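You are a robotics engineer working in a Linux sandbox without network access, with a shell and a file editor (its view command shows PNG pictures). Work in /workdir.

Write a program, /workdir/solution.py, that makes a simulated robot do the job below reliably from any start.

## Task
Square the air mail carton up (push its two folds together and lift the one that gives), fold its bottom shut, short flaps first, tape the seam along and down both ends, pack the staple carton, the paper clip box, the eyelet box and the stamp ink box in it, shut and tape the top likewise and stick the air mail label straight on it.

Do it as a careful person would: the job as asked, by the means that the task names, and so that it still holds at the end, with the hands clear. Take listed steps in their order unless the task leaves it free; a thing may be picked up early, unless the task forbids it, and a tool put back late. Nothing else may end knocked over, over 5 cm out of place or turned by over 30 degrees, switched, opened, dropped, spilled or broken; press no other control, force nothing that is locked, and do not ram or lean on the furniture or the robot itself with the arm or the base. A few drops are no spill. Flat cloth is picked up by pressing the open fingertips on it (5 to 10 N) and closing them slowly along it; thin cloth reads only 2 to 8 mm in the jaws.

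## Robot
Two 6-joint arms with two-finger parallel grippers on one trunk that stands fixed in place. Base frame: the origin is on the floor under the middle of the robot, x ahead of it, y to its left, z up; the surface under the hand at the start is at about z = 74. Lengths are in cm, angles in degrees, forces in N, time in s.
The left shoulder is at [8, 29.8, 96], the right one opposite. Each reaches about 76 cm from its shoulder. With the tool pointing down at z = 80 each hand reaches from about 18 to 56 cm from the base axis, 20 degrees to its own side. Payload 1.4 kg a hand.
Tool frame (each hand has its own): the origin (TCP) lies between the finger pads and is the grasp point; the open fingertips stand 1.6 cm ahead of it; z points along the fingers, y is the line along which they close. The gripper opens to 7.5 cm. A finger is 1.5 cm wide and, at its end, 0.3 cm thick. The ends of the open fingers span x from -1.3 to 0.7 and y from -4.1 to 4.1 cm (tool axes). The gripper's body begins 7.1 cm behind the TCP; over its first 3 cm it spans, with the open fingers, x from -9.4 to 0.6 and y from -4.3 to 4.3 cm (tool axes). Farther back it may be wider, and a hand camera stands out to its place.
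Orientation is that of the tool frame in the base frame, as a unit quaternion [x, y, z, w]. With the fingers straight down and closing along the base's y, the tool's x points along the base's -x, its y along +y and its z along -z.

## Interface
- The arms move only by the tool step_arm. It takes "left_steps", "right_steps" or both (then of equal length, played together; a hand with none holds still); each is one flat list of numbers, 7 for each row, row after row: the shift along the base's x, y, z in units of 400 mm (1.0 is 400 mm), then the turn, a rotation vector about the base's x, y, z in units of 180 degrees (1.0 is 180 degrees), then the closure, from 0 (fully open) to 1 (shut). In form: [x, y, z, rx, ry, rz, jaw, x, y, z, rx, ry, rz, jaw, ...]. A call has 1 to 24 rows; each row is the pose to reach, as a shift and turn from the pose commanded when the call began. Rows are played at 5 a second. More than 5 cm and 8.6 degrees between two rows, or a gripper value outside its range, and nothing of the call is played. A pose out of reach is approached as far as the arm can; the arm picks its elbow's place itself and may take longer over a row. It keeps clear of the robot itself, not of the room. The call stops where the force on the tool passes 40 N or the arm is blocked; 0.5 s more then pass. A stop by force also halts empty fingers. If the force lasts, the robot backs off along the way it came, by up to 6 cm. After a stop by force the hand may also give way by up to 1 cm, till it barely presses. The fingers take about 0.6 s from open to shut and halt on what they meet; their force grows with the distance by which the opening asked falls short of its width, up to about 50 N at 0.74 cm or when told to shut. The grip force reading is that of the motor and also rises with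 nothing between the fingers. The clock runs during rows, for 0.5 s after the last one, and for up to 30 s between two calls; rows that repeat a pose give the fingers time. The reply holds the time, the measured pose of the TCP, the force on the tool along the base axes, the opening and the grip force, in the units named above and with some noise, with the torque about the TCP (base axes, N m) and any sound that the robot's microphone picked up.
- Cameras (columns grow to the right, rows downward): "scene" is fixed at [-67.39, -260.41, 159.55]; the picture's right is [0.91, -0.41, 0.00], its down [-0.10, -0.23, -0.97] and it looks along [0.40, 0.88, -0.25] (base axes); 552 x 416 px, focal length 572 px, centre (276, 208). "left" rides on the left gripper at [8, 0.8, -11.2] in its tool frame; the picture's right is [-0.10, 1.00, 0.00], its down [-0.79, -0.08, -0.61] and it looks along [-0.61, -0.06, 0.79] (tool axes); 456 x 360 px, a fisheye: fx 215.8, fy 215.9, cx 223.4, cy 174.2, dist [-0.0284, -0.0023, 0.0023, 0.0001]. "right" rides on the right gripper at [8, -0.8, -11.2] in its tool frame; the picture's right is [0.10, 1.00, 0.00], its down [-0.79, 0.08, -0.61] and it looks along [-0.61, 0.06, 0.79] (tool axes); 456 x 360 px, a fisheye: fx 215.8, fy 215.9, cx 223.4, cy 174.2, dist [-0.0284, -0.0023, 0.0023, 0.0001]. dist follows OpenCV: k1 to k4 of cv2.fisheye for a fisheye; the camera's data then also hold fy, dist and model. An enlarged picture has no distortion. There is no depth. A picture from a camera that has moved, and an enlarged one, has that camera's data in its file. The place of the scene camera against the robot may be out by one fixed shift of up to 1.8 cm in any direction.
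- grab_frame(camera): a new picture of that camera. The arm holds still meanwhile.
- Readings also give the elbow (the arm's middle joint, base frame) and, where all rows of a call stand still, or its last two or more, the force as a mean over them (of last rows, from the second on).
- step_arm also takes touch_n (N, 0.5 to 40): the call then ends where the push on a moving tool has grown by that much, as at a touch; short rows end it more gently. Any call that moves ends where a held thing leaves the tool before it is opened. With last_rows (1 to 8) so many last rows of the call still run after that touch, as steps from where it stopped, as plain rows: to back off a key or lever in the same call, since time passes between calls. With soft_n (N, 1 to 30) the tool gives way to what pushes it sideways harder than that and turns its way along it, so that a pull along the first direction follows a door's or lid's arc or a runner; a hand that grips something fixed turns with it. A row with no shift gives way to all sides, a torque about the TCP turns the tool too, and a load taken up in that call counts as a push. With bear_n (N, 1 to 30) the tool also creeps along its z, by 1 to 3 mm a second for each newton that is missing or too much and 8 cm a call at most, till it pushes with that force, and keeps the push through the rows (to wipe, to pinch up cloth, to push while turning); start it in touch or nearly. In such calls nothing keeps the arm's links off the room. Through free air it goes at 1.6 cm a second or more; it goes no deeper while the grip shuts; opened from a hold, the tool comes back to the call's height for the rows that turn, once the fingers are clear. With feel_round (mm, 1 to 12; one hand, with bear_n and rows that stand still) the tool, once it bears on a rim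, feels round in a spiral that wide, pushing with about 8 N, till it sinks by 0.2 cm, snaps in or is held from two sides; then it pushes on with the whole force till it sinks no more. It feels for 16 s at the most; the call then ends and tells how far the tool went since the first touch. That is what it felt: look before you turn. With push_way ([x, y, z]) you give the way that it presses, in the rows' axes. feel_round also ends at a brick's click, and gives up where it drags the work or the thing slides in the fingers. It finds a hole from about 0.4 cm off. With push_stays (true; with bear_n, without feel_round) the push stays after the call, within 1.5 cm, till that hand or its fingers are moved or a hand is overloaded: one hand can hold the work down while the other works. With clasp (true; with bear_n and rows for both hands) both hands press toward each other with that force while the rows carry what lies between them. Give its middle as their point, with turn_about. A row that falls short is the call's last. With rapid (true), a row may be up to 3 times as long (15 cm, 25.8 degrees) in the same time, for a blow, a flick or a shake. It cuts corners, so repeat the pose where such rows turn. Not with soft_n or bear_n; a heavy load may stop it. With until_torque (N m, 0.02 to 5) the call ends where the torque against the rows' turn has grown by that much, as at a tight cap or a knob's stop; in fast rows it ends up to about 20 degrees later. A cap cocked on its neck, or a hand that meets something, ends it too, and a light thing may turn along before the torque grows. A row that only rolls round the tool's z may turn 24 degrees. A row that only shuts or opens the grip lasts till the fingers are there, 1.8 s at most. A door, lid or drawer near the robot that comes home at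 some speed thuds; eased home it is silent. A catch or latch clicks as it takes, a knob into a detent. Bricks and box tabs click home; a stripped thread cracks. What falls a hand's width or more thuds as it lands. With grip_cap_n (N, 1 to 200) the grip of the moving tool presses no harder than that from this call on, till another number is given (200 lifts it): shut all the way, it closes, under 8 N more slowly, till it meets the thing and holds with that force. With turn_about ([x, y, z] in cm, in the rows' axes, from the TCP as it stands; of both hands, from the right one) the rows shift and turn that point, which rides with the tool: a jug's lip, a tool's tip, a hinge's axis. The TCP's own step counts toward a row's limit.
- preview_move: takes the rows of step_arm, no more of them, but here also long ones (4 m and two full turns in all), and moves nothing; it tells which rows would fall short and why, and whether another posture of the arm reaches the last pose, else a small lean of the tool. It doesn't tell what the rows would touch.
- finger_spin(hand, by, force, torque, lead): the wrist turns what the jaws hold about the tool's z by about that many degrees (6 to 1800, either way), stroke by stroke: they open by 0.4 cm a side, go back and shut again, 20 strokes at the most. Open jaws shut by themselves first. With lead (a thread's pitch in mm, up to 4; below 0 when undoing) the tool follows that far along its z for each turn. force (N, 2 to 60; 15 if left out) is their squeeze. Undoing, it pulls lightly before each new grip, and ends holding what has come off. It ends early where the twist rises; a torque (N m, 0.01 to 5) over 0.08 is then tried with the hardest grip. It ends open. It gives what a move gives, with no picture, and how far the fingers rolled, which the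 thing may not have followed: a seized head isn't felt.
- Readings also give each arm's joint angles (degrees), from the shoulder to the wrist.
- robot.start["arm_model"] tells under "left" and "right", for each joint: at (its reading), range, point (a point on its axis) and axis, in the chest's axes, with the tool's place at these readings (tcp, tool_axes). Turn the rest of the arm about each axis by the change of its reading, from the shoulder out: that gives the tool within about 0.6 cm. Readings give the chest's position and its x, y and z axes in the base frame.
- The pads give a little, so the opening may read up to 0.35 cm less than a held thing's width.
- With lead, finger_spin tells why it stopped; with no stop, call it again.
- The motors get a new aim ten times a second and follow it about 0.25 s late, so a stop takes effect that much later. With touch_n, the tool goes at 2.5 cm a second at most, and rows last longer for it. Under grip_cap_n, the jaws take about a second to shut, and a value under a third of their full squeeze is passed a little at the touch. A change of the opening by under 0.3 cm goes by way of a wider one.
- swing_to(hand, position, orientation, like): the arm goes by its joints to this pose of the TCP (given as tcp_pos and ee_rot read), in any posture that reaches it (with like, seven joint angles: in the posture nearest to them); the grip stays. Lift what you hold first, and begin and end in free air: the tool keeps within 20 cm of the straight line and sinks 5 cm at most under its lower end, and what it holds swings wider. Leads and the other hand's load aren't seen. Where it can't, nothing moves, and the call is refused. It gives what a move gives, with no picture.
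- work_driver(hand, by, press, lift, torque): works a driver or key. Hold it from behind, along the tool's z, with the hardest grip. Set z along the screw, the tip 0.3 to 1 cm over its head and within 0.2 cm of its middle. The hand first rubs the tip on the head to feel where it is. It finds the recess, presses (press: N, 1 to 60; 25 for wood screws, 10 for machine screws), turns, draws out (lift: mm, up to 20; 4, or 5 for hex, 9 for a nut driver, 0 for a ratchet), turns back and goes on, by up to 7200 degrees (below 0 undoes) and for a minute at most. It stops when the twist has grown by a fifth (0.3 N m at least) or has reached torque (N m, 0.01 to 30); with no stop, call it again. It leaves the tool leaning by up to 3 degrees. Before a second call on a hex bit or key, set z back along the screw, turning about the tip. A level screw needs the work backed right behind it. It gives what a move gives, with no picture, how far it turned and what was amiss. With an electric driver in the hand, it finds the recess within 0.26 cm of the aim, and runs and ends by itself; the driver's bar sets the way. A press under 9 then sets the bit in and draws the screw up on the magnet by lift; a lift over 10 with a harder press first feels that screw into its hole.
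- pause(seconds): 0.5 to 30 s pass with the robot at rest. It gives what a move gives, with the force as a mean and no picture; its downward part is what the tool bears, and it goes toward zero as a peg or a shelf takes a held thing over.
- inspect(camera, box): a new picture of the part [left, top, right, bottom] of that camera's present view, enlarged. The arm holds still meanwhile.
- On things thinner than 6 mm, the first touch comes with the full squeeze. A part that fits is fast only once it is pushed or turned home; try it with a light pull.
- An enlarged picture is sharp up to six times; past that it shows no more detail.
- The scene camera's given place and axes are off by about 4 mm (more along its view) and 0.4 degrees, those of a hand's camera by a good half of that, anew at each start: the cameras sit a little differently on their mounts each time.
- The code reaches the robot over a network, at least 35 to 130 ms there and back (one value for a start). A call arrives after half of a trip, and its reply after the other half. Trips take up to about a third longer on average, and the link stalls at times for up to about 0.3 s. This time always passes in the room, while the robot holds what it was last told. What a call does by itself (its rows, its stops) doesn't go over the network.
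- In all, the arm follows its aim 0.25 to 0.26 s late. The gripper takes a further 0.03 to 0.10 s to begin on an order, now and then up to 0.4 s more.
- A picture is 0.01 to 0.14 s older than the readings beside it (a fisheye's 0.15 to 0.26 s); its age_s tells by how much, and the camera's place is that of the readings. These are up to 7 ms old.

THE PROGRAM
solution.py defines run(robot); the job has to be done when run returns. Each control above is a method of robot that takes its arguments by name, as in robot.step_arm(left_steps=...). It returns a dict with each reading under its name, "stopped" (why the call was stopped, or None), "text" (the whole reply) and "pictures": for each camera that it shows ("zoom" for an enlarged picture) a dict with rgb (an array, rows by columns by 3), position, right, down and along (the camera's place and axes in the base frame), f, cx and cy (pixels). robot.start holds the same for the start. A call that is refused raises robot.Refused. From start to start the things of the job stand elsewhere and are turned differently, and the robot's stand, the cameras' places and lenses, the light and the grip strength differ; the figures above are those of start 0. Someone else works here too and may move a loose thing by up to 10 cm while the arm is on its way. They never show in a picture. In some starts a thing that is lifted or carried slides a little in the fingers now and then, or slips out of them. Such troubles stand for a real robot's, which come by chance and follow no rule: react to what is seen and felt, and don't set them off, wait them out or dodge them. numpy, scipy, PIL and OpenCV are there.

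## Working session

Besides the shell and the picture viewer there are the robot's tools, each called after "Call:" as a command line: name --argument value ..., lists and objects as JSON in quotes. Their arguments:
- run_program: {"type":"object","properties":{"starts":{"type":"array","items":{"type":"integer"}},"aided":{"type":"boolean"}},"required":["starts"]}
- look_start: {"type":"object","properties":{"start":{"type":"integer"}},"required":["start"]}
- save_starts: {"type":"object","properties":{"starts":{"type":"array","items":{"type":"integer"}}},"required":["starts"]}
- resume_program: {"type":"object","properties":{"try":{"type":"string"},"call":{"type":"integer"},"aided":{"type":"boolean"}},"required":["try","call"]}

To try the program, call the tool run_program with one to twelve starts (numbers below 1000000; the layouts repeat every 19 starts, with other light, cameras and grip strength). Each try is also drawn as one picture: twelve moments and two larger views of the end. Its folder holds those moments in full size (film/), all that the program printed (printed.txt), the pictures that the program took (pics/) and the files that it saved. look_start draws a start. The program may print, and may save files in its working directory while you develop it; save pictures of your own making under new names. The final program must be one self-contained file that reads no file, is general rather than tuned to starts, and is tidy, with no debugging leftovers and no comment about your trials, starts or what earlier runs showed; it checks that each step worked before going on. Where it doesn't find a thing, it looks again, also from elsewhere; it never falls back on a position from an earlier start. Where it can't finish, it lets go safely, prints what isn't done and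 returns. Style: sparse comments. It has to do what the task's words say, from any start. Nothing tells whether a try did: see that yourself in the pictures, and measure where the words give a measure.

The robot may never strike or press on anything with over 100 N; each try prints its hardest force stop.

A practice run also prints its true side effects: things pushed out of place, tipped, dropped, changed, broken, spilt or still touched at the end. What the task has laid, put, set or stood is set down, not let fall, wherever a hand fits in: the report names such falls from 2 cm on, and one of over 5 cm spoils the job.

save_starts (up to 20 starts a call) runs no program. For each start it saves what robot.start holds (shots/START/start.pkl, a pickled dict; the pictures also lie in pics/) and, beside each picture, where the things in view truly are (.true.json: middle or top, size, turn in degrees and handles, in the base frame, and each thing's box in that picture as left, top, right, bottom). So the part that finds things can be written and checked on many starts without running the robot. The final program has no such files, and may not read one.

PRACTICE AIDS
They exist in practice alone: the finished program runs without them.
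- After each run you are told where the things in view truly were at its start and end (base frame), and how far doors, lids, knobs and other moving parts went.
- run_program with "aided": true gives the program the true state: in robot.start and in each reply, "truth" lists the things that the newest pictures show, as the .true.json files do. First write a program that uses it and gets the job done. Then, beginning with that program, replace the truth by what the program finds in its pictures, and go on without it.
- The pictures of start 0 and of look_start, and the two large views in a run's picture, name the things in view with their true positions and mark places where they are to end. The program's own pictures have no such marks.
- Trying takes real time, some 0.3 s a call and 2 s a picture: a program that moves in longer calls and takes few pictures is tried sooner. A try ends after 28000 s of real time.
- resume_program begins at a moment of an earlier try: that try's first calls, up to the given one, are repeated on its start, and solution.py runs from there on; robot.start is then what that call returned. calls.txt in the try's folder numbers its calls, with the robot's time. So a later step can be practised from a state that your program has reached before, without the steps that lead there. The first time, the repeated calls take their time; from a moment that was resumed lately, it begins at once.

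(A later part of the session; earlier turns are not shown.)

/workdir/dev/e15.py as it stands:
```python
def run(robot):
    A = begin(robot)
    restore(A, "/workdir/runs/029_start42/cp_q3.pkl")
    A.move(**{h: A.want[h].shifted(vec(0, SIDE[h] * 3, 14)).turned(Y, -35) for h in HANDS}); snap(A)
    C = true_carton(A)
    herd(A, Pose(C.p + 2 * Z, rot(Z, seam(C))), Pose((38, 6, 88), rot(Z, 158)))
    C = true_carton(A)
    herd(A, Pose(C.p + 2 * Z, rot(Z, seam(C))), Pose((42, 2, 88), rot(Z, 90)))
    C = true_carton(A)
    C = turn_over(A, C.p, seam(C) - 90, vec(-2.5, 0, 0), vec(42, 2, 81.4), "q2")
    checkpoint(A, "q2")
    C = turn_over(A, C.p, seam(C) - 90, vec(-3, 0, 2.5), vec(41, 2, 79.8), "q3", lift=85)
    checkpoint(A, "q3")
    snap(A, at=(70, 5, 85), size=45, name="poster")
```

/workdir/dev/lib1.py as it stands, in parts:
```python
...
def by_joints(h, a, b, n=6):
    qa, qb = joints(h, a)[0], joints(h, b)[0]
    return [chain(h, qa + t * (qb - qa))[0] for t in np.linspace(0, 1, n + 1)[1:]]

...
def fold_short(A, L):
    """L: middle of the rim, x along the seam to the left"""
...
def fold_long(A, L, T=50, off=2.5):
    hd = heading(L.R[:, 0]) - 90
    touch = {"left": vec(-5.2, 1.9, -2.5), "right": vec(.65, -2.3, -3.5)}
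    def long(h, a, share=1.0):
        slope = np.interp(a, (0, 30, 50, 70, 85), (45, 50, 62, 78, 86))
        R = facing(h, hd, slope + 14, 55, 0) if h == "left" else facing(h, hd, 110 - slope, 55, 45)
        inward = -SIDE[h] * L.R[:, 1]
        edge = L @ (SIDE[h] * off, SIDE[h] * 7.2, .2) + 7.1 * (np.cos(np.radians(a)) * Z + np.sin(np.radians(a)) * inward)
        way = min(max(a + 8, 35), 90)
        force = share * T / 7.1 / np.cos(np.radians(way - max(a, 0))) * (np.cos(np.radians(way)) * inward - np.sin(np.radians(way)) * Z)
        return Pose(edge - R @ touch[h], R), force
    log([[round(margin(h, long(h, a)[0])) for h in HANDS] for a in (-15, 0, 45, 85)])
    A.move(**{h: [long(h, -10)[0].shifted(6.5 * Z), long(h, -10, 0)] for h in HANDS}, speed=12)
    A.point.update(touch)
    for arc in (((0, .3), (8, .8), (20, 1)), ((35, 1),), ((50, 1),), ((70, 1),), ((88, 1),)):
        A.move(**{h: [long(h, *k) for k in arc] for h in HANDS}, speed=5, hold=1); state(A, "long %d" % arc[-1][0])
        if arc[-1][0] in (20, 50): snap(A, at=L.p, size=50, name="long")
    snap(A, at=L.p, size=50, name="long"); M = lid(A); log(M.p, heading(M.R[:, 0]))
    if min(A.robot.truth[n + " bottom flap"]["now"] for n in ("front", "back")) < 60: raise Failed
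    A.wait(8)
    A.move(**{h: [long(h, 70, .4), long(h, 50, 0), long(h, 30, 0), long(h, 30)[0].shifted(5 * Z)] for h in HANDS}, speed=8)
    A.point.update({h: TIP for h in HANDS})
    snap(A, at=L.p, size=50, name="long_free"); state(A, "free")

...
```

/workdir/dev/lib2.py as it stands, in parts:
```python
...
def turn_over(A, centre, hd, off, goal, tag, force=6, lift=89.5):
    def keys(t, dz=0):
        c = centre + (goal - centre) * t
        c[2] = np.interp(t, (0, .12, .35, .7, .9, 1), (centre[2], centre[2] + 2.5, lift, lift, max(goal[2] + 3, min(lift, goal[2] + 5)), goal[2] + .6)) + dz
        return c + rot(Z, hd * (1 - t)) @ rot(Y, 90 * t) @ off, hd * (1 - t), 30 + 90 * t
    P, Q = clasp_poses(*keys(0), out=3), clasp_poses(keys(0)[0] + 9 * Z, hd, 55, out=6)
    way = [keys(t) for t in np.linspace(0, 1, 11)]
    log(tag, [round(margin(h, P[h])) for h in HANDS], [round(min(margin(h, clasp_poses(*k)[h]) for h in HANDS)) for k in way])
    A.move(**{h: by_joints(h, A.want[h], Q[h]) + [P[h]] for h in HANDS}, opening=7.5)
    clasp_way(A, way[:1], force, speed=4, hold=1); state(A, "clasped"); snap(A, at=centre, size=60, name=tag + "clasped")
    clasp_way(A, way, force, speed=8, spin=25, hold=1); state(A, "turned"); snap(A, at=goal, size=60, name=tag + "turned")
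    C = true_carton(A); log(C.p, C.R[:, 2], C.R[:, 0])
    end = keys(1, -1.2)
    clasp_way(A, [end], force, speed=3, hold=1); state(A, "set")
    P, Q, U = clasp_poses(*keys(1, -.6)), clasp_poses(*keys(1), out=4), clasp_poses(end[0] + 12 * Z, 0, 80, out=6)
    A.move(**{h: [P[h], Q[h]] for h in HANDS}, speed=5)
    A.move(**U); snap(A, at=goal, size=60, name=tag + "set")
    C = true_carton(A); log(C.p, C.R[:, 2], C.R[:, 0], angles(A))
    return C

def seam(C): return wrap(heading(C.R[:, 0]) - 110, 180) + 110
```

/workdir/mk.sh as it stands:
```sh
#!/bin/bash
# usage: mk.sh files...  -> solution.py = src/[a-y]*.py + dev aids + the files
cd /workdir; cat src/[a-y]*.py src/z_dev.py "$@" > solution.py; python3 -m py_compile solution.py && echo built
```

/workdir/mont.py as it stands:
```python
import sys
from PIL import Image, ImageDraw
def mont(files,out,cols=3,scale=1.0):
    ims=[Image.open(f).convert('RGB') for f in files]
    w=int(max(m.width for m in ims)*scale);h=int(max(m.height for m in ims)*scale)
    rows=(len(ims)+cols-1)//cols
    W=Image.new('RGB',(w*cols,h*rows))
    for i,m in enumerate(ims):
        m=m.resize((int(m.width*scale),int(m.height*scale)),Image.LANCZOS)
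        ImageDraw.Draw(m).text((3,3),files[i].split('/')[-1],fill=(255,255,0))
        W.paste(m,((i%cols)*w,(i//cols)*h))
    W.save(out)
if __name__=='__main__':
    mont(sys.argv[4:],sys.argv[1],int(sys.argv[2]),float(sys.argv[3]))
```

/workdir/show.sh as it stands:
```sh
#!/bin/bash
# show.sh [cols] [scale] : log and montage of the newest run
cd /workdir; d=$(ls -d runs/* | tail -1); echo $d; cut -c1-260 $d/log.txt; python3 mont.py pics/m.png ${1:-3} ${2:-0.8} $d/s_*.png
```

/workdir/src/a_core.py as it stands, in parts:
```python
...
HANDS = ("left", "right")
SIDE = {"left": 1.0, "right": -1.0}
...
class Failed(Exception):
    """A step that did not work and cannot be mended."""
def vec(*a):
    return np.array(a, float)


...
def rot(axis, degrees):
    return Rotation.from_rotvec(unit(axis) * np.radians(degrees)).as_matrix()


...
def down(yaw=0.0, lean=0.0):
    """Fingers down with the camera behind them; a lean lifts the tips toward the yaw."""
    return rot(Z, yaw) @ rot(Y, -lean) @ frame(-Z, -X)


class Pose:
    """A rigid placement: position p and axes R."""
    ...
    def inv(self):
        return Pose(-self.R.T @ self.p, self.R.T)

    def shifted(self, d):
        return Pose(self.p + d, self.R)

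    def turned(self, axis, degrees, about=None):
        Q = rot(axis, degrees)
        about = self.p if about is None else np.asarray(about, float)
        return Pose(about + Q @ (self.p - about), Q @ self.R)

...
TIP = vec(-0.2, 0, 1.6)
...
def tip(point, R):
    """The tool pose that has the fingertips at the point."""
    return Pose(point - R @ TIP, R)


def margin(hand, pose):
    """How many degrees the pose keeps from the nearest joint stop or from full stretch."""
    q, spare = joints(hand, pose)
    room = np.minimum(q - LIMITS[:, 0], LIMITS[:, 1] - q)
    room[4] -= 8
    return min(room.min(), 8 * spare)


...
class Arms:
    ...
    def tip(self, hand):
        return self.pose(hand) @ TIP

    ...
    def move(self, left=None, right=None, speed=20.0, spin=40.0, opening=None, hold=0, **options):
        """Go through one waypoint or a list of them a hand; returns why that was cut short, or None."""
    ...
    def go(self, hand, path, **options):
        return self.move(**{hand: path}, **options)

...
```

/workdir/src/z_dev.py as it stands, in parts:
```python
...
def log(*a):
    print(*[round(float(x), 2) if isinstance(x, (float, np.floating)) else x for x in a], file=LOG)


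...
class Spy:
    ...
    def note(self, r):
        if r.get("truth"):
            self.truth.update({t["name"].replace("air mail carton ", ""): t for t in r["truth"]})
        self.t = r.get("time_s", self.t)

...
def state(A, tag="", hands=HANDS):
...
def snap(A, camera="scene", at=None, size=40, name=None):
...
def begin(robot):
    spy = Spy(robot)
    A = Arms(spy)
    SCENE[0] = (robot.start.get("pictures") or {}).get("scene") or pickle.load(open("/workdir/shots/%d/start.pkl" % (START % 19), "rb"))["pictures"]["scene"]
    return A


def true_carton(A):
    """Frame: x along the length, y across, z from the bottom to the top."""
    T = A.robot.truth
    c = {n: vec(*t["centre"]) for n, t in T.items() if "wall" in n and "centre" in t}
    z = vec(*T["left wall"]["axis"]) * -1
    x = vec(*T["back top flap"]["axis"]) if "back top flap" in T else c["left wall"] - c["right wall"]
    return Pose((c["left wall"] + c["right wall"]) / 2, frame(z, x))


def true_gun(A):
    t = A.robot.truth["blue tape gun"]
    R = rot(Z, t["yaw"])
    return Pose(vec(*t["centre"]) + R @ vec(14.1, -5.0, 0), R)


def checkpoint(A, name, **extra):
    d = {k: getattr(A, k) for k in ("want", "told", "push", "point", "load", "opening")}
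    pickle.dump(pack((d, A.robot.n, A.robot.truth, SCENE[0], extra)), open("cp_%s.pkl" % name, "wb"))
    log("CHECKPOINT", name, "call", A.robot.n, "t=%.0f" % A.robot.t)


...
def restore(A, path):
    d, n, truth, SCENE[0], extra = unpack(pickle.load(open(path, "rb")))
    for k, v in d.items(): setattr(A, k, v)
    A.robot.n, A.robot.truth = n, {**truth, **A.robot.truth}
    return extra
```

View /workdir/pics/m.png

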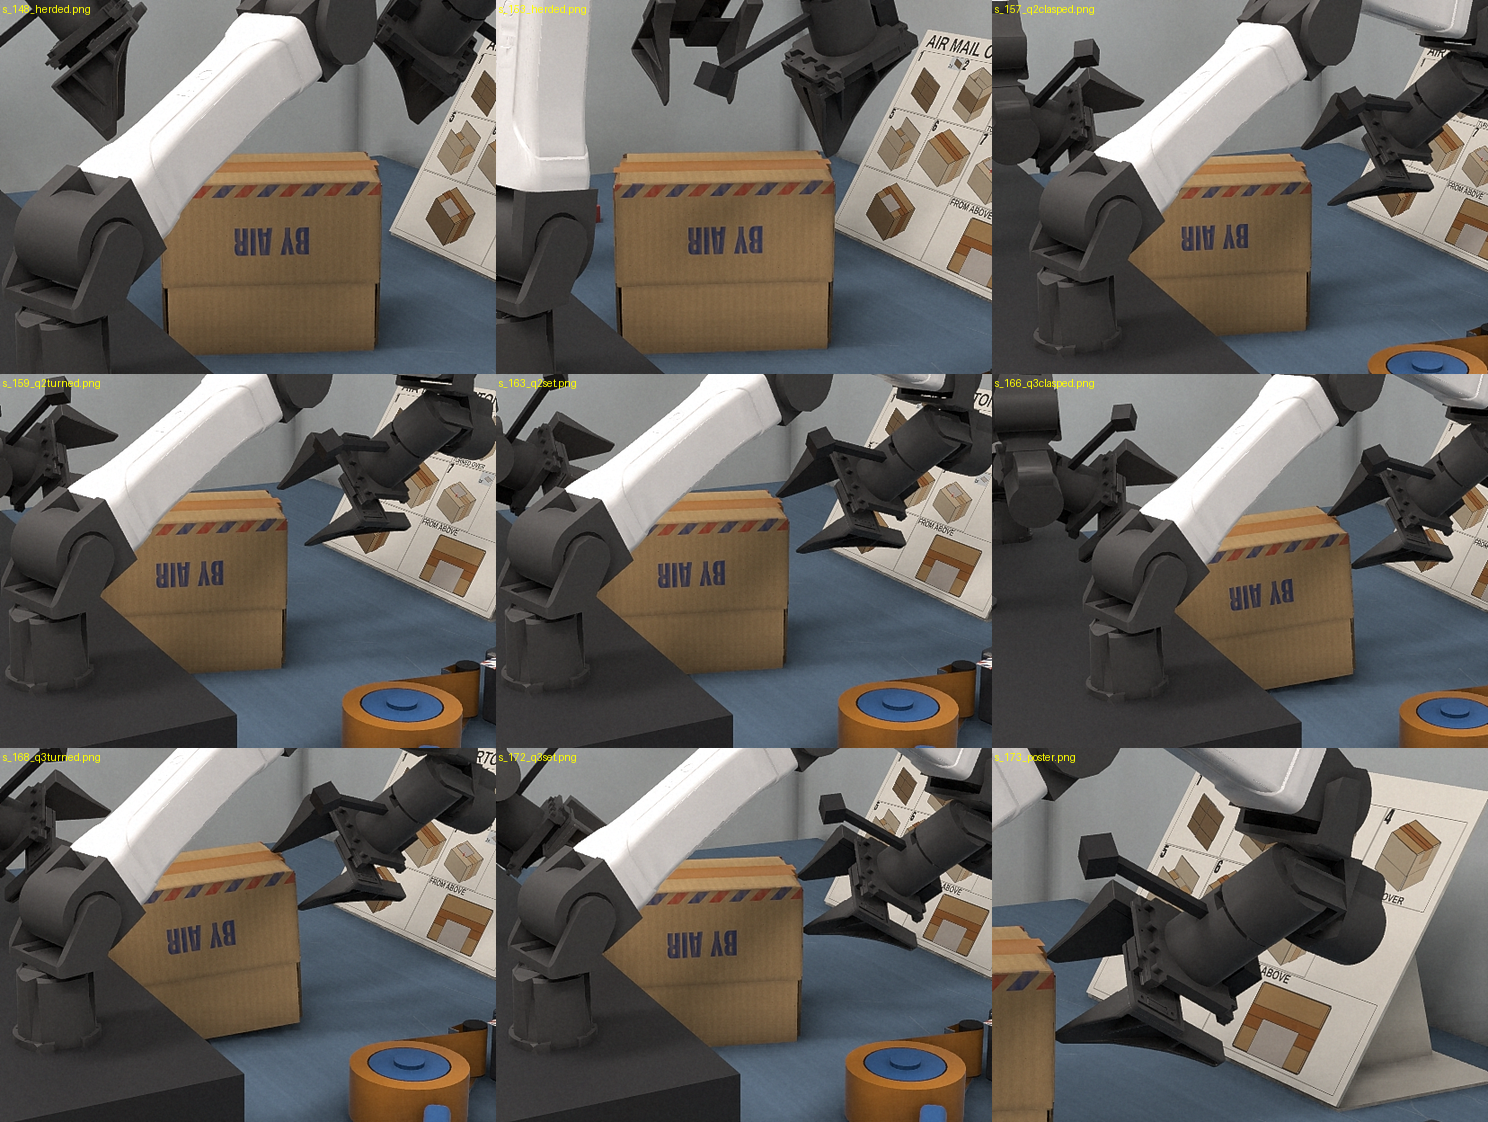

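```bash
cd /workdir && python3 - <<'EOF'
s=open('src/z_dev.py').read()
a=s.index('def true_carton'); b=s.index('def true_gun')
s=s[:a]+'''def true_carton(A):
    """Frame: x from the right wall to the left one, y toward the back wall, z from the bottom to the top."""
    mine, seen = [], []
    for n, t in A.robot.fresh.items():
        w = n.split()
        if w[-1] not in ("wall", "flap") or "centre" not in t: continue
        out = {"left": X, "right": -X, "back": Y, "front": -Y}[w[0]]
        p = out * (10.7 if out[0] else 7.2)
        if w[-1] == "flap":
            up, a = (Z if w[1] == "top" else -Z), np.radians(t["now"])
            p = p + up * (4.65 if out[0] else 5.05) + 3.55 * (np.cos(a) * up - np.sin(a) * out)
        mine.append(p); seen.append(t["centre"])
    mine, seen = np.array(mine), np.array(seen, float)
    if len(mine) < 3: raise Failed("truth has only %d parts" % len(mine))
    R = Rotation.align_vectors(seen - seen.mean(0), mine - mine.mean(0))[0].as_matrix()
    return Pose(seen.mean(0) - R @ mine.mean(0), R)


'''+s[b:]
s=s.replace('''            self.truth.update({t["name"].replace("air mail carton ", ""): t for t in r["truth"]})''','''            self.fresh = {t["name"].replace("air mail carton ", ""): t for t in r["truth"]}
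            self.truth.update(self.fresh)''')
open('src/z_dev.py','w').write(s)
s=open('dev/lib2.py').read()
s=s.replace('''    A.move(**{h: by_joints(h, A.want[h], Q[h])''','''    if min(margin(h, P[h]) for h in HANDS) < 0: raise Failed
    A.move(**{h: by_joints(h, A.want[h], Q[h])''')
open('dev/lib2.py','w').write(s)
s=open('dev/e15.py').read()
s=s.replace('''A.move(**{h: A.want[h].shifted(vec(0, SIDE[h] * 3, 14)).turned(Y, -35) for h in HANDS})''','''A.move(**{h: [A.want[h].shifted(6 * Z), A.want[h].shifted(vec(0, SIDE[h] * 3, 14)).turned(Y, -35)] for h in HANDS})''')
s=s.replace("Pose((38, 6, 88), rot(Z, 158))","Pose((40, 4, 88), rot(Z, 150))")
open('dev/e15.py','w').write(s)
EOF
cat dev/fake.py | head -40; ./mk.sh dev/lib1.py dev/lib2.py dev/e15.py
```

```text
"""Dry run of solution.py against a perfect-tracking fake robot (catches coding errors)."""
import sys,os,pickle,json,runpy,numpy as np
from scipy.spatial.transform import Rotation as Ro
sys.path.insert(0,'/workdir')
from tools_truth import things
S=int(sys.argv[1]); d='/tmp/fake_start%d'%S; os.makedirs(d,exist_ok=True); os.chdir(d); open('log.txt','w')
class R:
    class Refused(Exception): pass
    def __init__(s):
        s.start=pickle.load(open('/workdir/shots/%d/start.pkl'%(S%19),'rb')); s.truth=list(things(S%19).values())
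        for t in s.truth:
            if t['name'].endswith('left wall'): t['now']=90
        s.start['truth']=s.truth; s.s=dict(s.start); s.s['text']=''; s.s['stopped']=None
    def step_arm(s,**k):
        n=0
        for h in('left','right'):
            if h+'_steps' in k:
                r=np.array(k[h+'_steps']).reshape(-1,7); n=len(r); assert n<=24
                s.s[h+'_tcp_pos']=list(np.array(s.s[h+'_tcp_pos'])+40*r[-1,:3]); s.s[h+'_ee_rot']=list((Ro.from_rotvec(r[-1,3:6]*np.pi)*Ro.from_quat(s.s[h+'_ee_rot'])).as_quat())
                s.s[h+'_gripper_width']=max(7.5*(1-r[-1,6]),2.2)
        s.s['time_s']+=n/5+.6
        return dict(s.s)
    def pause(s,seconds): s.s['time_s']+=seconds; return dict(s.s)
    def grab_frame(s,camera): return dict(s.s)
    def inspect(s,camera,box): return dict(s.s,pictures={'zoom':s.start['pictures']['scene']})
runpy.run_path('/workdir/solution.py')['run'](R())
print(open('log.txt').read()[-int(sys.argv[2]):] if len(sys.argv)>2 else 'ok')
built
```

Call:
resume_program --try "029_start42" --call 140 --aided true

```text
start 42: the program ran to its end; ended at 357 s after 33 calls; force stops 0; side effects: none; picture: runs/032_start42/film.png
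truly, at the start (base frame, cm): staple carton middle [28.8, 49.4, 75.5], turned -51.0 degrees; air mail carton inside top [35.5, 17.0, 81.3], turned -90.0 degrees; paper clip box middle [38.0, 52.9, 75.2], turned 113.0 degrees; eyelet box middle [51.8, 34.5, 75.4], turned 41.0 degrees; stamp ink box middle [52.1, 46.6, 75.7], turned -137.0 degrees; air mail label middle [53.5, -35.0, 81.5], turned -90.0 degrees; air mail carton back bottom flap middle [31.4, 3.0, 75.1], turned to 0.0 degrees (shut 90.0, open 0.0); air mail carton right bottom flap middle [31.8, -0.5, 74.4], turned to -0.0 degrees (shut 90.0, open 0.0); air mail carton back wall middle [40.0, 3.0, 75.1], turned to 178.0 degrees (shut 90.0, open 0.0); air mail carton left bottom flap middle [31.8, 20.5, 74.8], turned to 0.0 degrees (shut 90.0, open 0.0); air mail carton right wall middle [40.0, -0.5, 74.4], turned to 2.0 degrees (shut 90.0, open 0.0); air mail carton left wall middle [40.0, 20.5, 74.8], turned to 2.0 degrees (shut 90.0, open 0.0); air mail carton front bottom flap middle [31.4, 17.0, 74.2], turned to 0.0 degrees (shut 90.0, open 0.0); air mail carton left top flap middle [48.2, 20.5, 74.8], turned to 0.0 degrees (shut 90.0, open 0.0); air mail carton back top flap middle [48.6, 3.0, 75.1], turned to 0.0 degrees (shut 90.0, open 0.0); blue tape gun middle [39.9, -21.6, 76.9], turned 10.0 degrees
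truly, at the end (base frame, cm): air mail carton middle [48.3, 2.4, 79.2], turned -92.0 degrees; staple carton middle [28.8, 49.4, 75.5], turned -51.0 degrees; paper clip box middle [38.0, 52.9, 75.2], turned 113.0 degrees; eyelet box middle [51.8, 34.5, 75.4], turned 41.0 degrees; stamp ink box middle [52.1, 46.6, 75.7], turned -137.0 degrees; air mail label middle [52.8, -36.2, 81.5], turned -83.0 degrees; air mail carton left top flap middle [41.5, 12.9, 87.5], turned to 1.3 degrees (shut 90.0, open 0.0); air mail carton right top flap middle [40.8, -8.3, 87.5], turned to 1.4 degrees (shut 90.0, open 0.0); air mail carton right wall middle [40.7, -8.4, 79.2], turned to 87.4 degrees (shut 90.0, open 0.0); air mail carton left wall middle [41.5, 13.0, 79.2], turned to 87.4 degrees (shut 90.0, open 0.0); air mail carton front top flap middle [48.4, 2.4, 87.9], turned to -1.3 degrees (shut 90.0, open 0.0); air mail carton back top flap middle [34.0, 2.3, 87.9], turned to 1.3 degrees (shut 90.0, open 0.0); air mail carton left bottom flap middle [41.6, 9.4, 74.8], turned to 93.2 degrees (shut 90.0, open 0.0); air mail carton back wall middle [34.0, 2.3, 79.2], turned to 92.6 degrees (shut 90.0, open 0.0); air mail carton front bottom flap middle [44.8, 2.5, 74.2], turned to 90.2 degrees (shut 90.0, open 0.0); blue tape gun middle [35.3, -38.7, 76.9], turned 53.0 degrees
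truly, parts that move: air mail carton back bottom flap turns from 90 (shut) to 0 (open) degrees: 0 at the start, 0 to 90.2 on the way, 90 at the end; air mail carton right bottom flap turns from 90 (shut) to 0 (open) degrees: -0 at the start, -0 to 91.5 on the way, 89.9 at the end; air mail carton back wall turns from 90 (shut) to 0 (open) degrees: 178 at the start, 92.6 to 178 on the way, 92.6 at the end; air mail carton left bottom flap turns from 90 (shut) to 0 (open) degrees: 0 at the start, 0 to 94.9 on the way, 93.2 at the end; air mail carton right wall turns from 90 (shut) to 0 (open) degrees: 2 at the start, 2 to 87.4 on the way, 87.4 at the end; air mail carton left wall turns from 90 (shut) to 0 (open) degrees: 2 at the start, 2 to 87.4 on the way, 87.4 at the end; air mail carton front bottom flap turns from 90 (shut) to 0 (open) degrees: 0 at the start, 0 to 90.3 on the way, 90.2 at the end; air mail carton left top flap turns from 90 (shut) to 0 (open) degrees: 0 at the start, 0 to 1.3 on the way, 1.3 at the end
```

```bash
cd /workdir && ./show.sh 3 0.8
```

```text
runs/032_start42
   [141 step_arm] the right forearm leant on something, up to 13 N
[[39, 65], [42, 63], [47, 59], [39, 53], [33, 46], [30, 37], [29, 19]]
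[145] herd | l (42.3 13.0 88.6) e(-0.2 -0.2 0.6) F(-3 2 -0) w7.5 | r (42.4 -8.2 87.8) e(-0.4 0.7 -0.3) F(-2 -3 0) w0.0  bb=90 fb=90 lb=95 lw=87 rb=92
[146] herded | l (30.7 9.2 88.5) e(0.4 -0.3 0.7) F(-1 1 1) w7.5 | r (49.4 -1.4 87.8) e(-0.2 0.1 -0.2) F(-1 -2 -1) w0.0  bb=90 fb=90 lb=95 lw=87 rb=92
[40.14  3.8  86.12] 149.78 goal [40.  4. 88.] 150.0
[[30, 19], [30, 37], [33, 47], [39, 54], [47, 59], [42, 63], [39, 63]]
[150] herd | l (30.6 9.4 88.4) e(0.0 0.0 0.5) F(-2 1 0) w7.5 | r (49.1 -1.4 87.2) e(-0.6 0.4 -0.9) F(-1 -2 -2) w0.0  bb=90 fb=90 lb=95 lw=87 rb=92
[151] herded | l (42.1 13.1 88.1) e(0.1 -0.1 0.3) F(-2 2 -1) w7.5 | r (41.4 -8.2 87.2) e(-0.6 0.8 -0.7) F(1 -3 1) w0.0  bb=90 fb=90 lb=95 lw=87 rb=92
[41.69  2.23 86.13] 91.85 goal [42.  2. 88.] 90.0
q2 [22, 26] [21, 23, 22, 21, 20, 20, 19, 19, 19, 20, 17]
[156] clasped | l (38.8 13.5 86.6) e(-0.6 -0.0 0.7) F(-0 7 2) w7.5 | r (39.5 -8.7 85.9) e(-0.7 0.5 0.1) F(0 -8 2) w7.5  bb=90 fb=90 lb=95 lw=87 rb=92
[158] turned | l (41.8 13.4 84.6) e(0.1 -0.0 0.7) F(-2 6 1) w7.5 | r (41.1 -8.8 84.1) e(-0.6 0.6 0.2) F(-3 -7 1) w7.5  bb=90 bt=3 fb=90 lb=95 lw=87 rb=91
[42.4   2.11 82.04] [-1.    0.02 -0.05] [0.02 1.   0.03]
[160] set | l (41.6 13.6 83.7) e(-0.1 0.2 1.0) F(-1 7 1) w7.5 | r (41.3 -8.7 84.0) e(-0.4 0.7 1.2) r(3 -1 -1) F(-2 -5 4) w7.5  bb=90 fb=90 lb=95 lw=87 rb=91
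[42.34  2.19 81.34] [-1.   -0.01 -0.  ] [-0.01  1.   -0.01] bb=90 fb=90 lb=95 lw=87 rb=91
CHECKPOINT q2 call 163 t=342
q3 [22, 18] [14, 22, 21, 20, 19, 19, 19, 19, 19, 20, 16]
[165] clasped | l (40.1 13.9 84.6) e(0.2 0.3 1.0) F(0 7 2) w7.5 | r (39.0 -8.4 83.6) e(-1.0 0.8 0.1) r(2 -1 3) F(-1 -7 2) w7.5  bb=90 fb=90 lb=95 lw=87 rb=91
[167] turned | l (43.9 13.5 83.4) e(0.7 0.1 0.6) F(-0 6 0) w7.5 | r (42.0 -8.7 82.8) e(-1.2 0.8 0.0) F(-4 -6 2) w7.5  bb=90 fb=90 lb=93 lw=87 rb=90
[41.44  2.47 80.13] [-0.08 -0.03  1.  ] [0.05 1.   0.03]
[169] set | l (43.7 13.7 82.5) e(0.5 0.2 0.9) r(-1 -0 3) F(0 8 -0) w7.5 | r (42.1 -8.5 82.6) e(-1.0 0.9 1.0) F(-2 -5 4) w7.5  bb=90 fb=90 lb=93 lw=87 rb=90 rt=3
[41.14  2.32 79.26] [-0. -0.  1.] [0.03 1.   0.  ] bb=90 fb=90 lb=93 lw=87 rb=90
CHECKPOINT q3 call 172 t=357
```

View /workdir/pics/m.png

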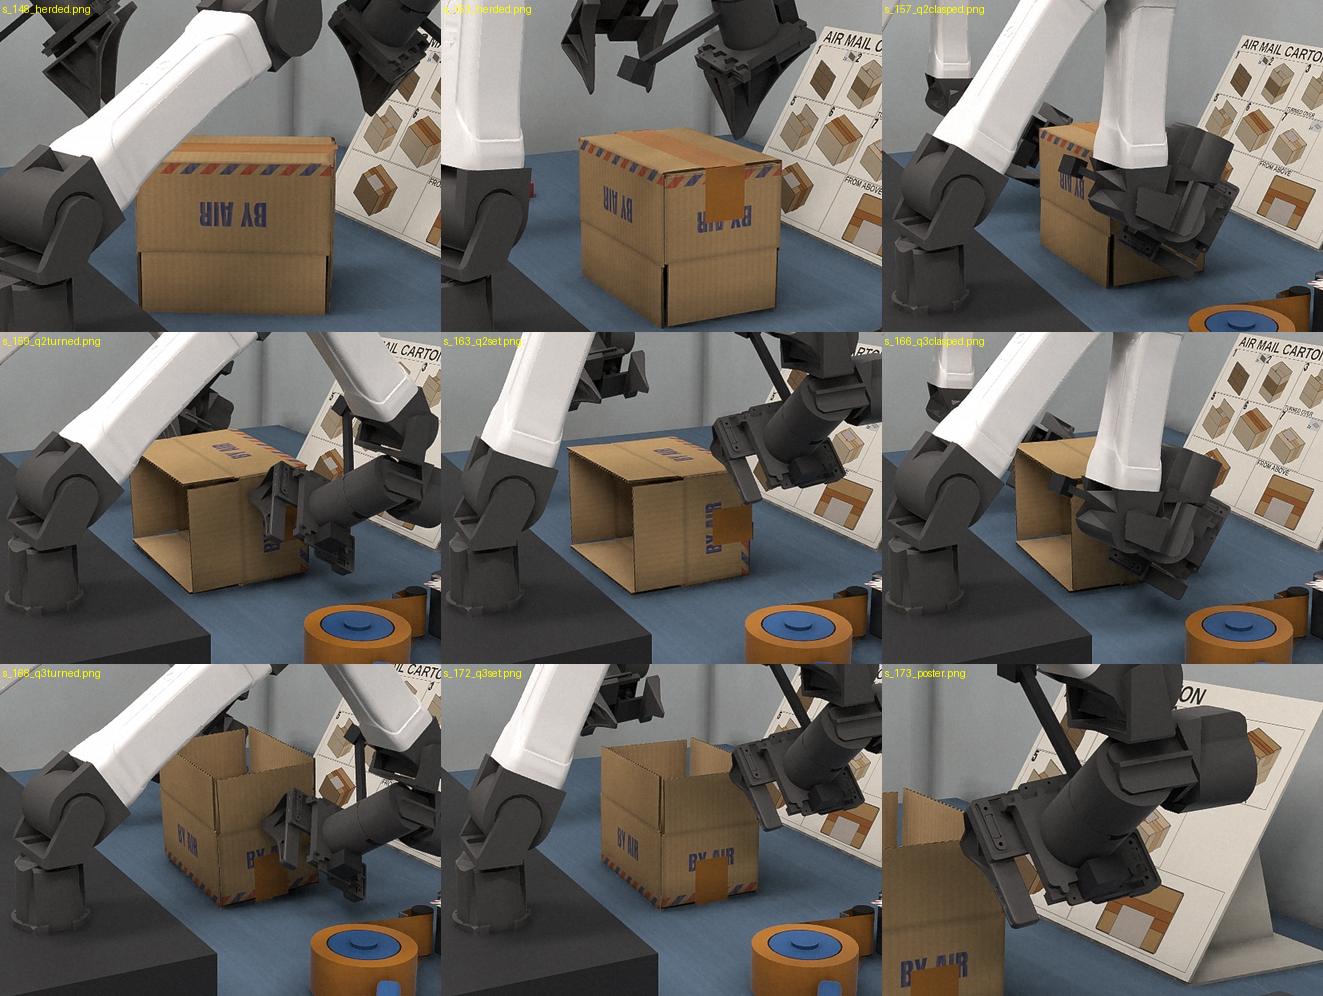

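```bash
cd /workdir
cat >> dev/lib2.py <<'EOF'

SLOTS = {"paper clip box": (5.0, 3.1, .8, -22), "eyelet box": (4.8, -2.9, .6, -22), "staple carton": (-2.85, 2.9, -2.15, 0), "stamp ink box": (-3.35, -2.9, -2.65, 0)}

def pack_box(A, name):
    x, y, gx, lean = SLOTS[name]
    t = A.robot.truth[name]; l, w, hgt = t["size"]
    grip = tip(vec(gx, 0, .7), down(0, lean))
    B = max((Pose((*t["centre"][:2], 74), rot(Z, t["yaw"] + k)) for k in (0, 180)), key=lambda B: min(margin("left", B @ grip), margin("left", (B @ grip).shifted(10 * Z))))
    H = B @ grip; log(name, t["size"], round(margin("left", H)))
    A.go("left", by_joints("left", A.want["left"], H.shifted(12 * Z)), opening=7.5)
    A.go("left", H, speed=10, hold=1); A.grip("left", 0, grip_cap_n=20); state(A, "gripped", ["left"])
    A.load["left"] = (1 * Z, TIP)
    C = true_carton(A); L = Pose((*C.p[:2], 74.8), rot(Z, seam(C)))
    def at(y, z, tilt): return Pose(L @ (x, y, z), L.R @ rot(X, tilt * np.sign(y)) @ rot(Z, 180)) @ grip
    log([round(margin("left", P)) for P in (at(0, 21, 0), at(0, 6, 0), at(y, .5, 12))])
    A.go("left", [H.shifted(20 * Z)] + by_joints("left", H.shifted(20 * Z), at(0, 21, 0)), hold=1); snap(A, "left", name="above")
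    A.go("left", [at(0, 7, 0), at(y, 4.5, 12), at(y, .4, 12)], speed=8, hold=1); state(A, "down", ["left"]); snap(A, "left", name="in")
    log(A.robot.truth[name]["centre"], L @ (x, y, hgt / 2))
    A.load["left"] = (0 * Z, TIP)
    A.grip("left", w + .7, grip_cap_n=200)
    A.go("left", [at(y * .8, 4.5, 12), at(0, 8, 0), at(0, 21, 0)], speed=10); snap(A, "left", name="after")
    C2 = true_carton(A); t = A.robot.truth[name]; log("box", L.inv() @ t["centre"], t["yaw"], t.get("tilt"), "carton", C2.p - C.p, seam(C2) - seam(C))

def rim(A):
    snap(A); C = true_carton(A)
    return Pose(C.p + 5.1 * Z, rot(Z, seam(C)))
EOF
cat > dev/e16.py <<'EOF'
def run(robot):
    A = begin(robot)
    restore(A, "/workdir/runs/032_start42/cp_q3.pkl")
    A.move(**{h: [A.want[h].shifted(3 * Z)] + by_joints(h, A.want[h].shifted(3 * Z), tip(vec(35, SIDE[h] * 30, 98), down())) for h in HANDS}); snap(A)
    for name in SLOTS:
        snap(A); pack_box(A, name)
    checkpoint(A, "packed")
    fold_short(A, rim(A))
    checkpoint(A, "short")
    fold_long(A, rim(A))
    checkpoint(A, "long")
EOF
sed -i 's/if min(A.robot.truth\[n + " bottom flap"\]\["now"\] for n in ("front", "back")) < 60: raise Failed//; s/; M = lid(A); log(M.p, heading(M.R\[:, 0\]))//' dev/lib1.py
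./mk.sh dev/lib1.py dev/lib2.py dev/e16.py; python3 dev/fake.py 42 2>&1 | tail -3
```

```text
built
ok
```

Call:
resume_program --try "032_start42" --call 172 --aided true

```text
start 42: the program ran to its end; ended at 500 s after 71 calls; force stops 2, the hardest at 47 N; side effects: air carton is still touched; ac buttons was dropped, not set down; picture: runs/033_start42/film.png
truly, at the start (base frame, cm): staple carton middle [28.8, 49.4, 75.5], turned -51.0 degrees; air mail carton inside top [35.5, 17.0, 81.3], turned -90.0 degrees; paper clip box middle [38.0, 52.9, 75.2], turned 113.0 degrees; eyelet box middle [51.8, 34.5, 75.4], turned 41.0 degrees; stamp ink box middle [52.1, 46.6, 75.7], turned -137.0 degrees; air mail label middle [53.5, -35.0, 81.5], turned -90.0 degrees; air mail carton back bottom flap middle [31.4, 3.0, 75.1], turned to 0.0 degrees (shut 90.0, open 0.0); air mail carton right bottom flap middle [31.8, -0.5, 74.4], turned to -0.0 degrees (shut 90.0, open 0.0); air mail carton back wall middle [40.0, 3.0, 75.1], turned to 178.0 degrees (shut 90.0, open 0.0); air mail carton left bottom flap middle [31.8, 20.5, 74.8], turned to 0.0 degrees (shut 90.0, open 0.0); air mail carton right wall middle [40.0, -0.5, 74.4], turned to 2.0 degrees (shut 90.0, open 0.0); air mail carton left wall middle [40.0, 20.5, 74.8], turned to 2.0 degrees (shut 90.0, open 0.0); air mail carton front bottom flap middle [31.4, 17.0, 74.2], turned to 0.0 degrees (shut 90.0, open 0.0); air mail carton left top flap middle [48.2, 20.5, 74.8], turned to 0.0 degrees (shut 90.0, open 0.0); air mail carton back top flap middle [48.6, 3.0, 75.1], turned to 0.0 degrees (shut 90.0, open 0.0); blue tape gun middle [39.9, -21.6, 76.9], turned 10.0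 degrees
truly, at the end (base frame, cm): air mail carton middle [28.3, 53.7, 88.5], turned 58.0 degrees; staple carton middle [38.4, 52.1, 75.8], turned 150.0 degrees; paper clip box middle [41.7, 17.3, 75.2], turned 137.0 degrees; eyelet box middle [46.0, 21.3, 75.4], turned 48.0 degrees; stamp ink box middle [37.1, 66.1, 75.7], turned 176.0 degrees; air mail label middle [52.8, -36.2, 81.5], turned -83.0 degrees; air mail carton front top flap middle [35.6, 49.2, 88.5], turned to 0.8 degrees (shut 90.0, open 0.0); air mail carton left wall middle [22.8, 44.9, 81.3], turned to 87.3 degrees (shut 90.0, open 0.0); air mail carton right wall middle [34.0, 63.1, 81.3], turned to 87.3 degrees (shut 90.0, open 0.0); air mail carton left top flap middle [30.4, 42.4, 81.4], turned to 31.2 degrees (shut 90.0, open 0.0); air mail carton front bottom flap middle [24.0, 56.4, 85.0], turned to 90.0 degrees (shut 90.0, open 0.0); air mail carton right top flap middle [41.0, 58.7, 81.4], turned to 0.6 degrees (shut 90.0, open 0.0); air mail carton back top flap middle [36.0, 49.7, 74.2], turned to 0.0 degrees (shut 90.0, open 0.0)
truly, parts that move: air mail carton back bottom flap turns from 90 (shut) to 0 (open) degrees: 0 at the start, 0 to 90.2 on the way, 89.5 at the end; air mail carton right bottom flap turns from 90 (shut) to 0 (open) degrees: -0 at the start, -0 to 91.5 on the way, 89.8 at the end; air mail carton back wall turns from 90 (shut) to 0 (open) degrees: 178 at the start, 92.6 to 178 on the way, 92.7 at the end; air mail carton left bottom flap turns from 90 (shut) to 0 (open) degrees: 0 at the start, 0 to 94.9 on the way, 92.6 at the end; air mail carton right wall turns from 90 (shut) to 0 (open) degrees: 2 at the start, 2 to 87.4 on the way, 87.3 at the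 end; air mail carton left wall turns from 90 (shut) to 0 (open) degrees: 2 at the start, 2 to 87.4 on the way, 87.3 at the end; air mail carton front bottom flap turns from 90 (shut) to 0 (open) degrees: 0 at the start, 0 to 90.3 on the way, 90 at the end; air mail carton left top flap turns from 90 (shut) to 0 (open) degrees: 0 at the start, 0 to 42.3 on the way, 31.2 at the end
```

```bash
cd /workdir && ./show.sh 6 0.6
```

```text
runs/033_start42
paper clip box [7.0, 5.0, 2.4] 33
[178] gripped | l (38.6 52.1 75.3) e(0.3 -0.0 0.6) F(0 -0 1) w5.0  bb=90 fb=90 lb=93 lw=87 rb=90
[-29, 4, 0]
   [179 step_arm] left hand out of reach, approached as far as the arm can: row 12 (row 12: joint 4 at its end (1 is at the shoulder); short by 2.0 cm and 1.0 degrees)
   [182 step_arm] STOP stopped in row 14 (left hand): the arm was blocked (hand on something outside); the commanded pose is now the measured one
[182] down | l (44.8 4.8 86.9) e(0.0 0.0 0.0) F(0 -0 6) w5.0  bb=90 fb=90 ft=-6 lb=93 lt=30 lw=87 rb=90
[45.3, 7.5, 86.7] [38.13  7.33 76.  ]
   [185 step_arm] left hand out of reach, approached as far as the arm can: row 12 (row 12: joint 4 at its end (1 is at the shoulder); short by 0.4 cm and 3.0 degrees)
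box [ 5.16 -3.96  0.4 ] 92.0 0 carton [ -1.09 -11.13   0.  ] -0.83
eyelet box [5.5, 4.0, 2.8] -19
[190] gripped | l (50.8 34.1 75.5) e(-0.6 0.1 0.8) r(-5 -6 17) F(-0 -0 1) w4.1  bb=90 fb=90 lb=93 lt=13 lw=87 rb=90
[-73, -42, -29]
   [191 step_arm] left hand out of reach, approached as far as the arm can: row 12 (row 12: joint 4 at its end (1 is at the shoulder); short by 1.1 cm and 2.0 degrees)
   [193 step_arm] left hand out of reach, approached as far as the arm can: row 2 (row 2: joint 4 at its end (1 is at the shoulder); short by 0.8 cm and 1.0 degrees)
[193] down | l (47.2 13.2 93.7) e(0.0 0.0 0.0) F(-2 1 -1) w4.1  bb=90 fb=90 lb=93 lt=13 lw=87 rb=90
[48.3, 14.9, 93.9] [43.5  -3.41 76.2 ]
   [195 step_arm] heard: thud
   [196 step_arm] left hand out of reach, approached as far as the arm can: row 8 (row 8: joint 4 at its end (1 is at the shoulder); short by 0.4 cm and 5.0 degrees)
box [23.11 -6.78  0.6 ] 64.0 0 carton [ 0.92 -0.81  0.02] -0.37
staple carton [7.5, 4.5, 3.0] 33
[202] gripped | l (28.5 48.5 74.2) e(-1.8 0.8 -0.5) r(-0 -4 -2) F(-2 1 10) w4.5  bb=90 fb=90 lb=93 lt=19 lw=87 rb=90
[-85, -48, -51]
   [207 step_arm] left hand out of reach, approached as far as the arm can: row 19 (row 19: joint 6 at its end (1 is at the shoulder); short by 0.3 cm and 4.0 degrees)
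[207] down | l (53.0 8.5 80.2) e(0.0 0.0 0.0) F(2 -4 3) w4.5  bb=90 fb=90 lb=93 lt=31 lw=87 rb=90
[51.7, 7.8, 81.8] [55.78  5.67 76.3 ]
   [210 step_arm] left hand out of reach, approached as far as the arm can: row 12 (row 12: joint 4, 6 at its end (1 is at the shoulder); short by 0.3 cm and 3.0 degrees)
box [-1.31  1.25  4.9 ] 43.0 13 carton [5.41 8.73 3.19] 4.87
stamp ink box [8.5, 3.4, 3.4] 24
[215] gripped | l (47.7 46.5 74.3) e(-2.7 1.6 -0.5) r(1 -10 4) F(-0 -1 2) w0.0  bb=90 fb=90 lb=93 lt=31 lw=87 rb=90
[-45, -45, -46]
   [217 step_arm] left hand out of reach, approached as far as the arm can: row 8 (row 8: joint 4 at its end (1 is at the shoulder); short by 0.5 cm and 3.0 degrees)
   [219 step_arm] STOP stopped in row 15 (left hand): the force on the tool passed its limit at 47 N (the readings are from after the stop); the commanded pose is now the me
[219] down | l (32.4 53.5 89.2) e(0.0 0.0 0.0) F(-1 -2 5) w0.0  bb=90 fb=90 lb=93 lt=31 lw=87 rb=90
[37.1, 66.1, 75.7] [31.26 48.54 76.5 ]
   [222 step_arm] STOP stopped in row 6 (left hand): the force on the tool passed its limit at 46 N (the readings are from after the stop); the commanded pose is now the mea
box [14.62  1.55  0.9 ] 176.0 0 carton [-1.18  0.34 -0.01] -0.94
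CHECKPOINT packed call 223 t=458
   [226 step_arm] right hand out of reach, approached as far as the arm can: row 19 (row 19: the arm is stretched; short by 1.1 cm and 1.0 degrees)
   [227 step_arm] left hand out of reach, approached as far as the arm can: row 6 (row 6: joint 6 at its end (1 is at the shoulder); short by 1.3 cm and 8.0 degrees)
[227] short | l (32.9 58.8 88.9) e(0.0 0.0 0.0) F(-0 -2 2) w0.0 | r (22.6 36.6 89.6) e(0.0 0.0 0.0) F(1 -1 0) w0.0  bb=90 fb=90 lb=93 lt=31 lw=87 rb=90
   [229 step_arm] right hand out of reach, approached as far as the arm can: row 2 (row 2: the arm would meet the robot's body; short by 0.9 cm and 3.0 degrees)
[230] free | l (33.0 58.9 88.8) e(0.0 0.0 0.0) F(1 1 8) w0.0 | r (23.3 39.1 88.5) e(0.0 0.0 0.0) F(1 2 0) w0.0  bb=90 fb=90 lb=93 lt=31 lw=87 rb=90
CHECKPOINT short call 230 t=484
[[-51, -137], [-49, -142], [-40, -156], [-36, -165]]
   [232 step_arm] left hand out of reach, approached as far as the arm can: row 1 (row 1: joint 6 at its end (1 is at the shoulder); short by 0.8 cm and 3.0 degrees)
   [233 step_arm] right hand out of reach, approached as far as the arm can: row 1 (row 1: the arm would meet the robot's body; short by 1.0 cm and 4.0 degrees)
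[233] long 20 | l (32.9 58.9 88.9) e(0.0 0.0 0.0) F(2 2 5) w0.0 | r (23.9 40.1 88.9) e(0.0 0.0 0.0) F(0 -1 1) w0.0  bb=90 fb=90 lb=93 lt=31 lw=87 rb=90
   [235 step_arm] left hand out of reach, approached as far as the arm can: row 1 (row 1: joint 6 at its end (1 is at the shoulder); short by 0.8 cm and 4.0 degrees)
   [235 step_arm] right hand out of reach, approached as far as the arm can: row 1 (row 1: the arm would meet the robot's body; short by 0.9 cm and 4.0 degrees)
[235] long 35 | l (32.9 58.9 88.8) e(0.0 0.0 0.0) F(2 1 7) w0.0 | r (23.9 40.1 88.9) e(0.0 0.0 0.0) F(-0 -0 0) w0.0  bb=90 fb=90 lb=93 lt=31 lw=87 rb=90
   [236 step_arm] right hand out of reach, approached as far as the arm can: row 1 (row 1: the arm would meet the robot's body; short by 0.9 cm and 3.0 degrees)
[236] long 50 | l (32.9 58.8 88.9) e(0.0 0.0 0.0) F(3 1 6) w0.0 | r (23.9 40.1 88.9) e(0.0 0.0 0.0) F(-0 -1 0) w0.0  bb=90 fb=90 lb=93 lt=31 lw=87 rb=90
   [238 step_arm] left hand out of reach, approached as far as the arm can: row 1 (row 1: joint 6 at its end (1 is at the shoulder); short by 0.9 cm and 4.0 degrees)
   [238 step_arm] right hand out of reach, approached as far as the arm can: row 1 (row 1: the arm would meet the robot's body; short by 0.8 cm and 3.0 degrees)
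[238] long 70 | l (32.9 58.8 88.9) e(0.0 0.0 0.0) F(2 2 6) w0.0 | r (23.9 40.1 88.9) e(0.0 0.0 0.0) F(-1 -1 -0) w0.0  bb=90 fb=90 lb=93 lt=31 lw=87 rb=90
   [239 step_arm] right hand out of reach, approached as far as the arm can: row 1 (row 1: the arm would meet the robot's body; short by 0.8 cm and 3.0 degrees)
[239] long 88 | l (32.8 58.8 88.9) e(0.0 0.0 0.0) F(3 3 7) w0.0 | r (23.9 40.1 88.9) e(0.0 0.0 0.0) F(-1 -1 0) w0.0  bb=90 fb=90 lb=93 lt=31 lw=87 rb=90
   [242 step_arm] left hand out of reach, approached as far as the arm can: row 1 (row 1: joint 6 at its end (1 is at the shoulder); short by 1.0 cm and 6.0 degrees)
   [242 step_arm] right hand out of reach, approached as far as the arm can: row 1 (row 1: the arm would meet the robot's body; short by 0.8 cm and 3.0 degrees)
[243] free | l (32.8 58.8 88.9) e(0.0 0.0 0.0) F(3 4 6) w0.0 | r (24.0 40.0 88.9) e(0.0 0.0 0.0) F(-0 -0 0) w0.0  bb=90 fb=90 lb=93 lt=31 lw=87 rb=90
CHECKPOINT long call 243 t=500
```

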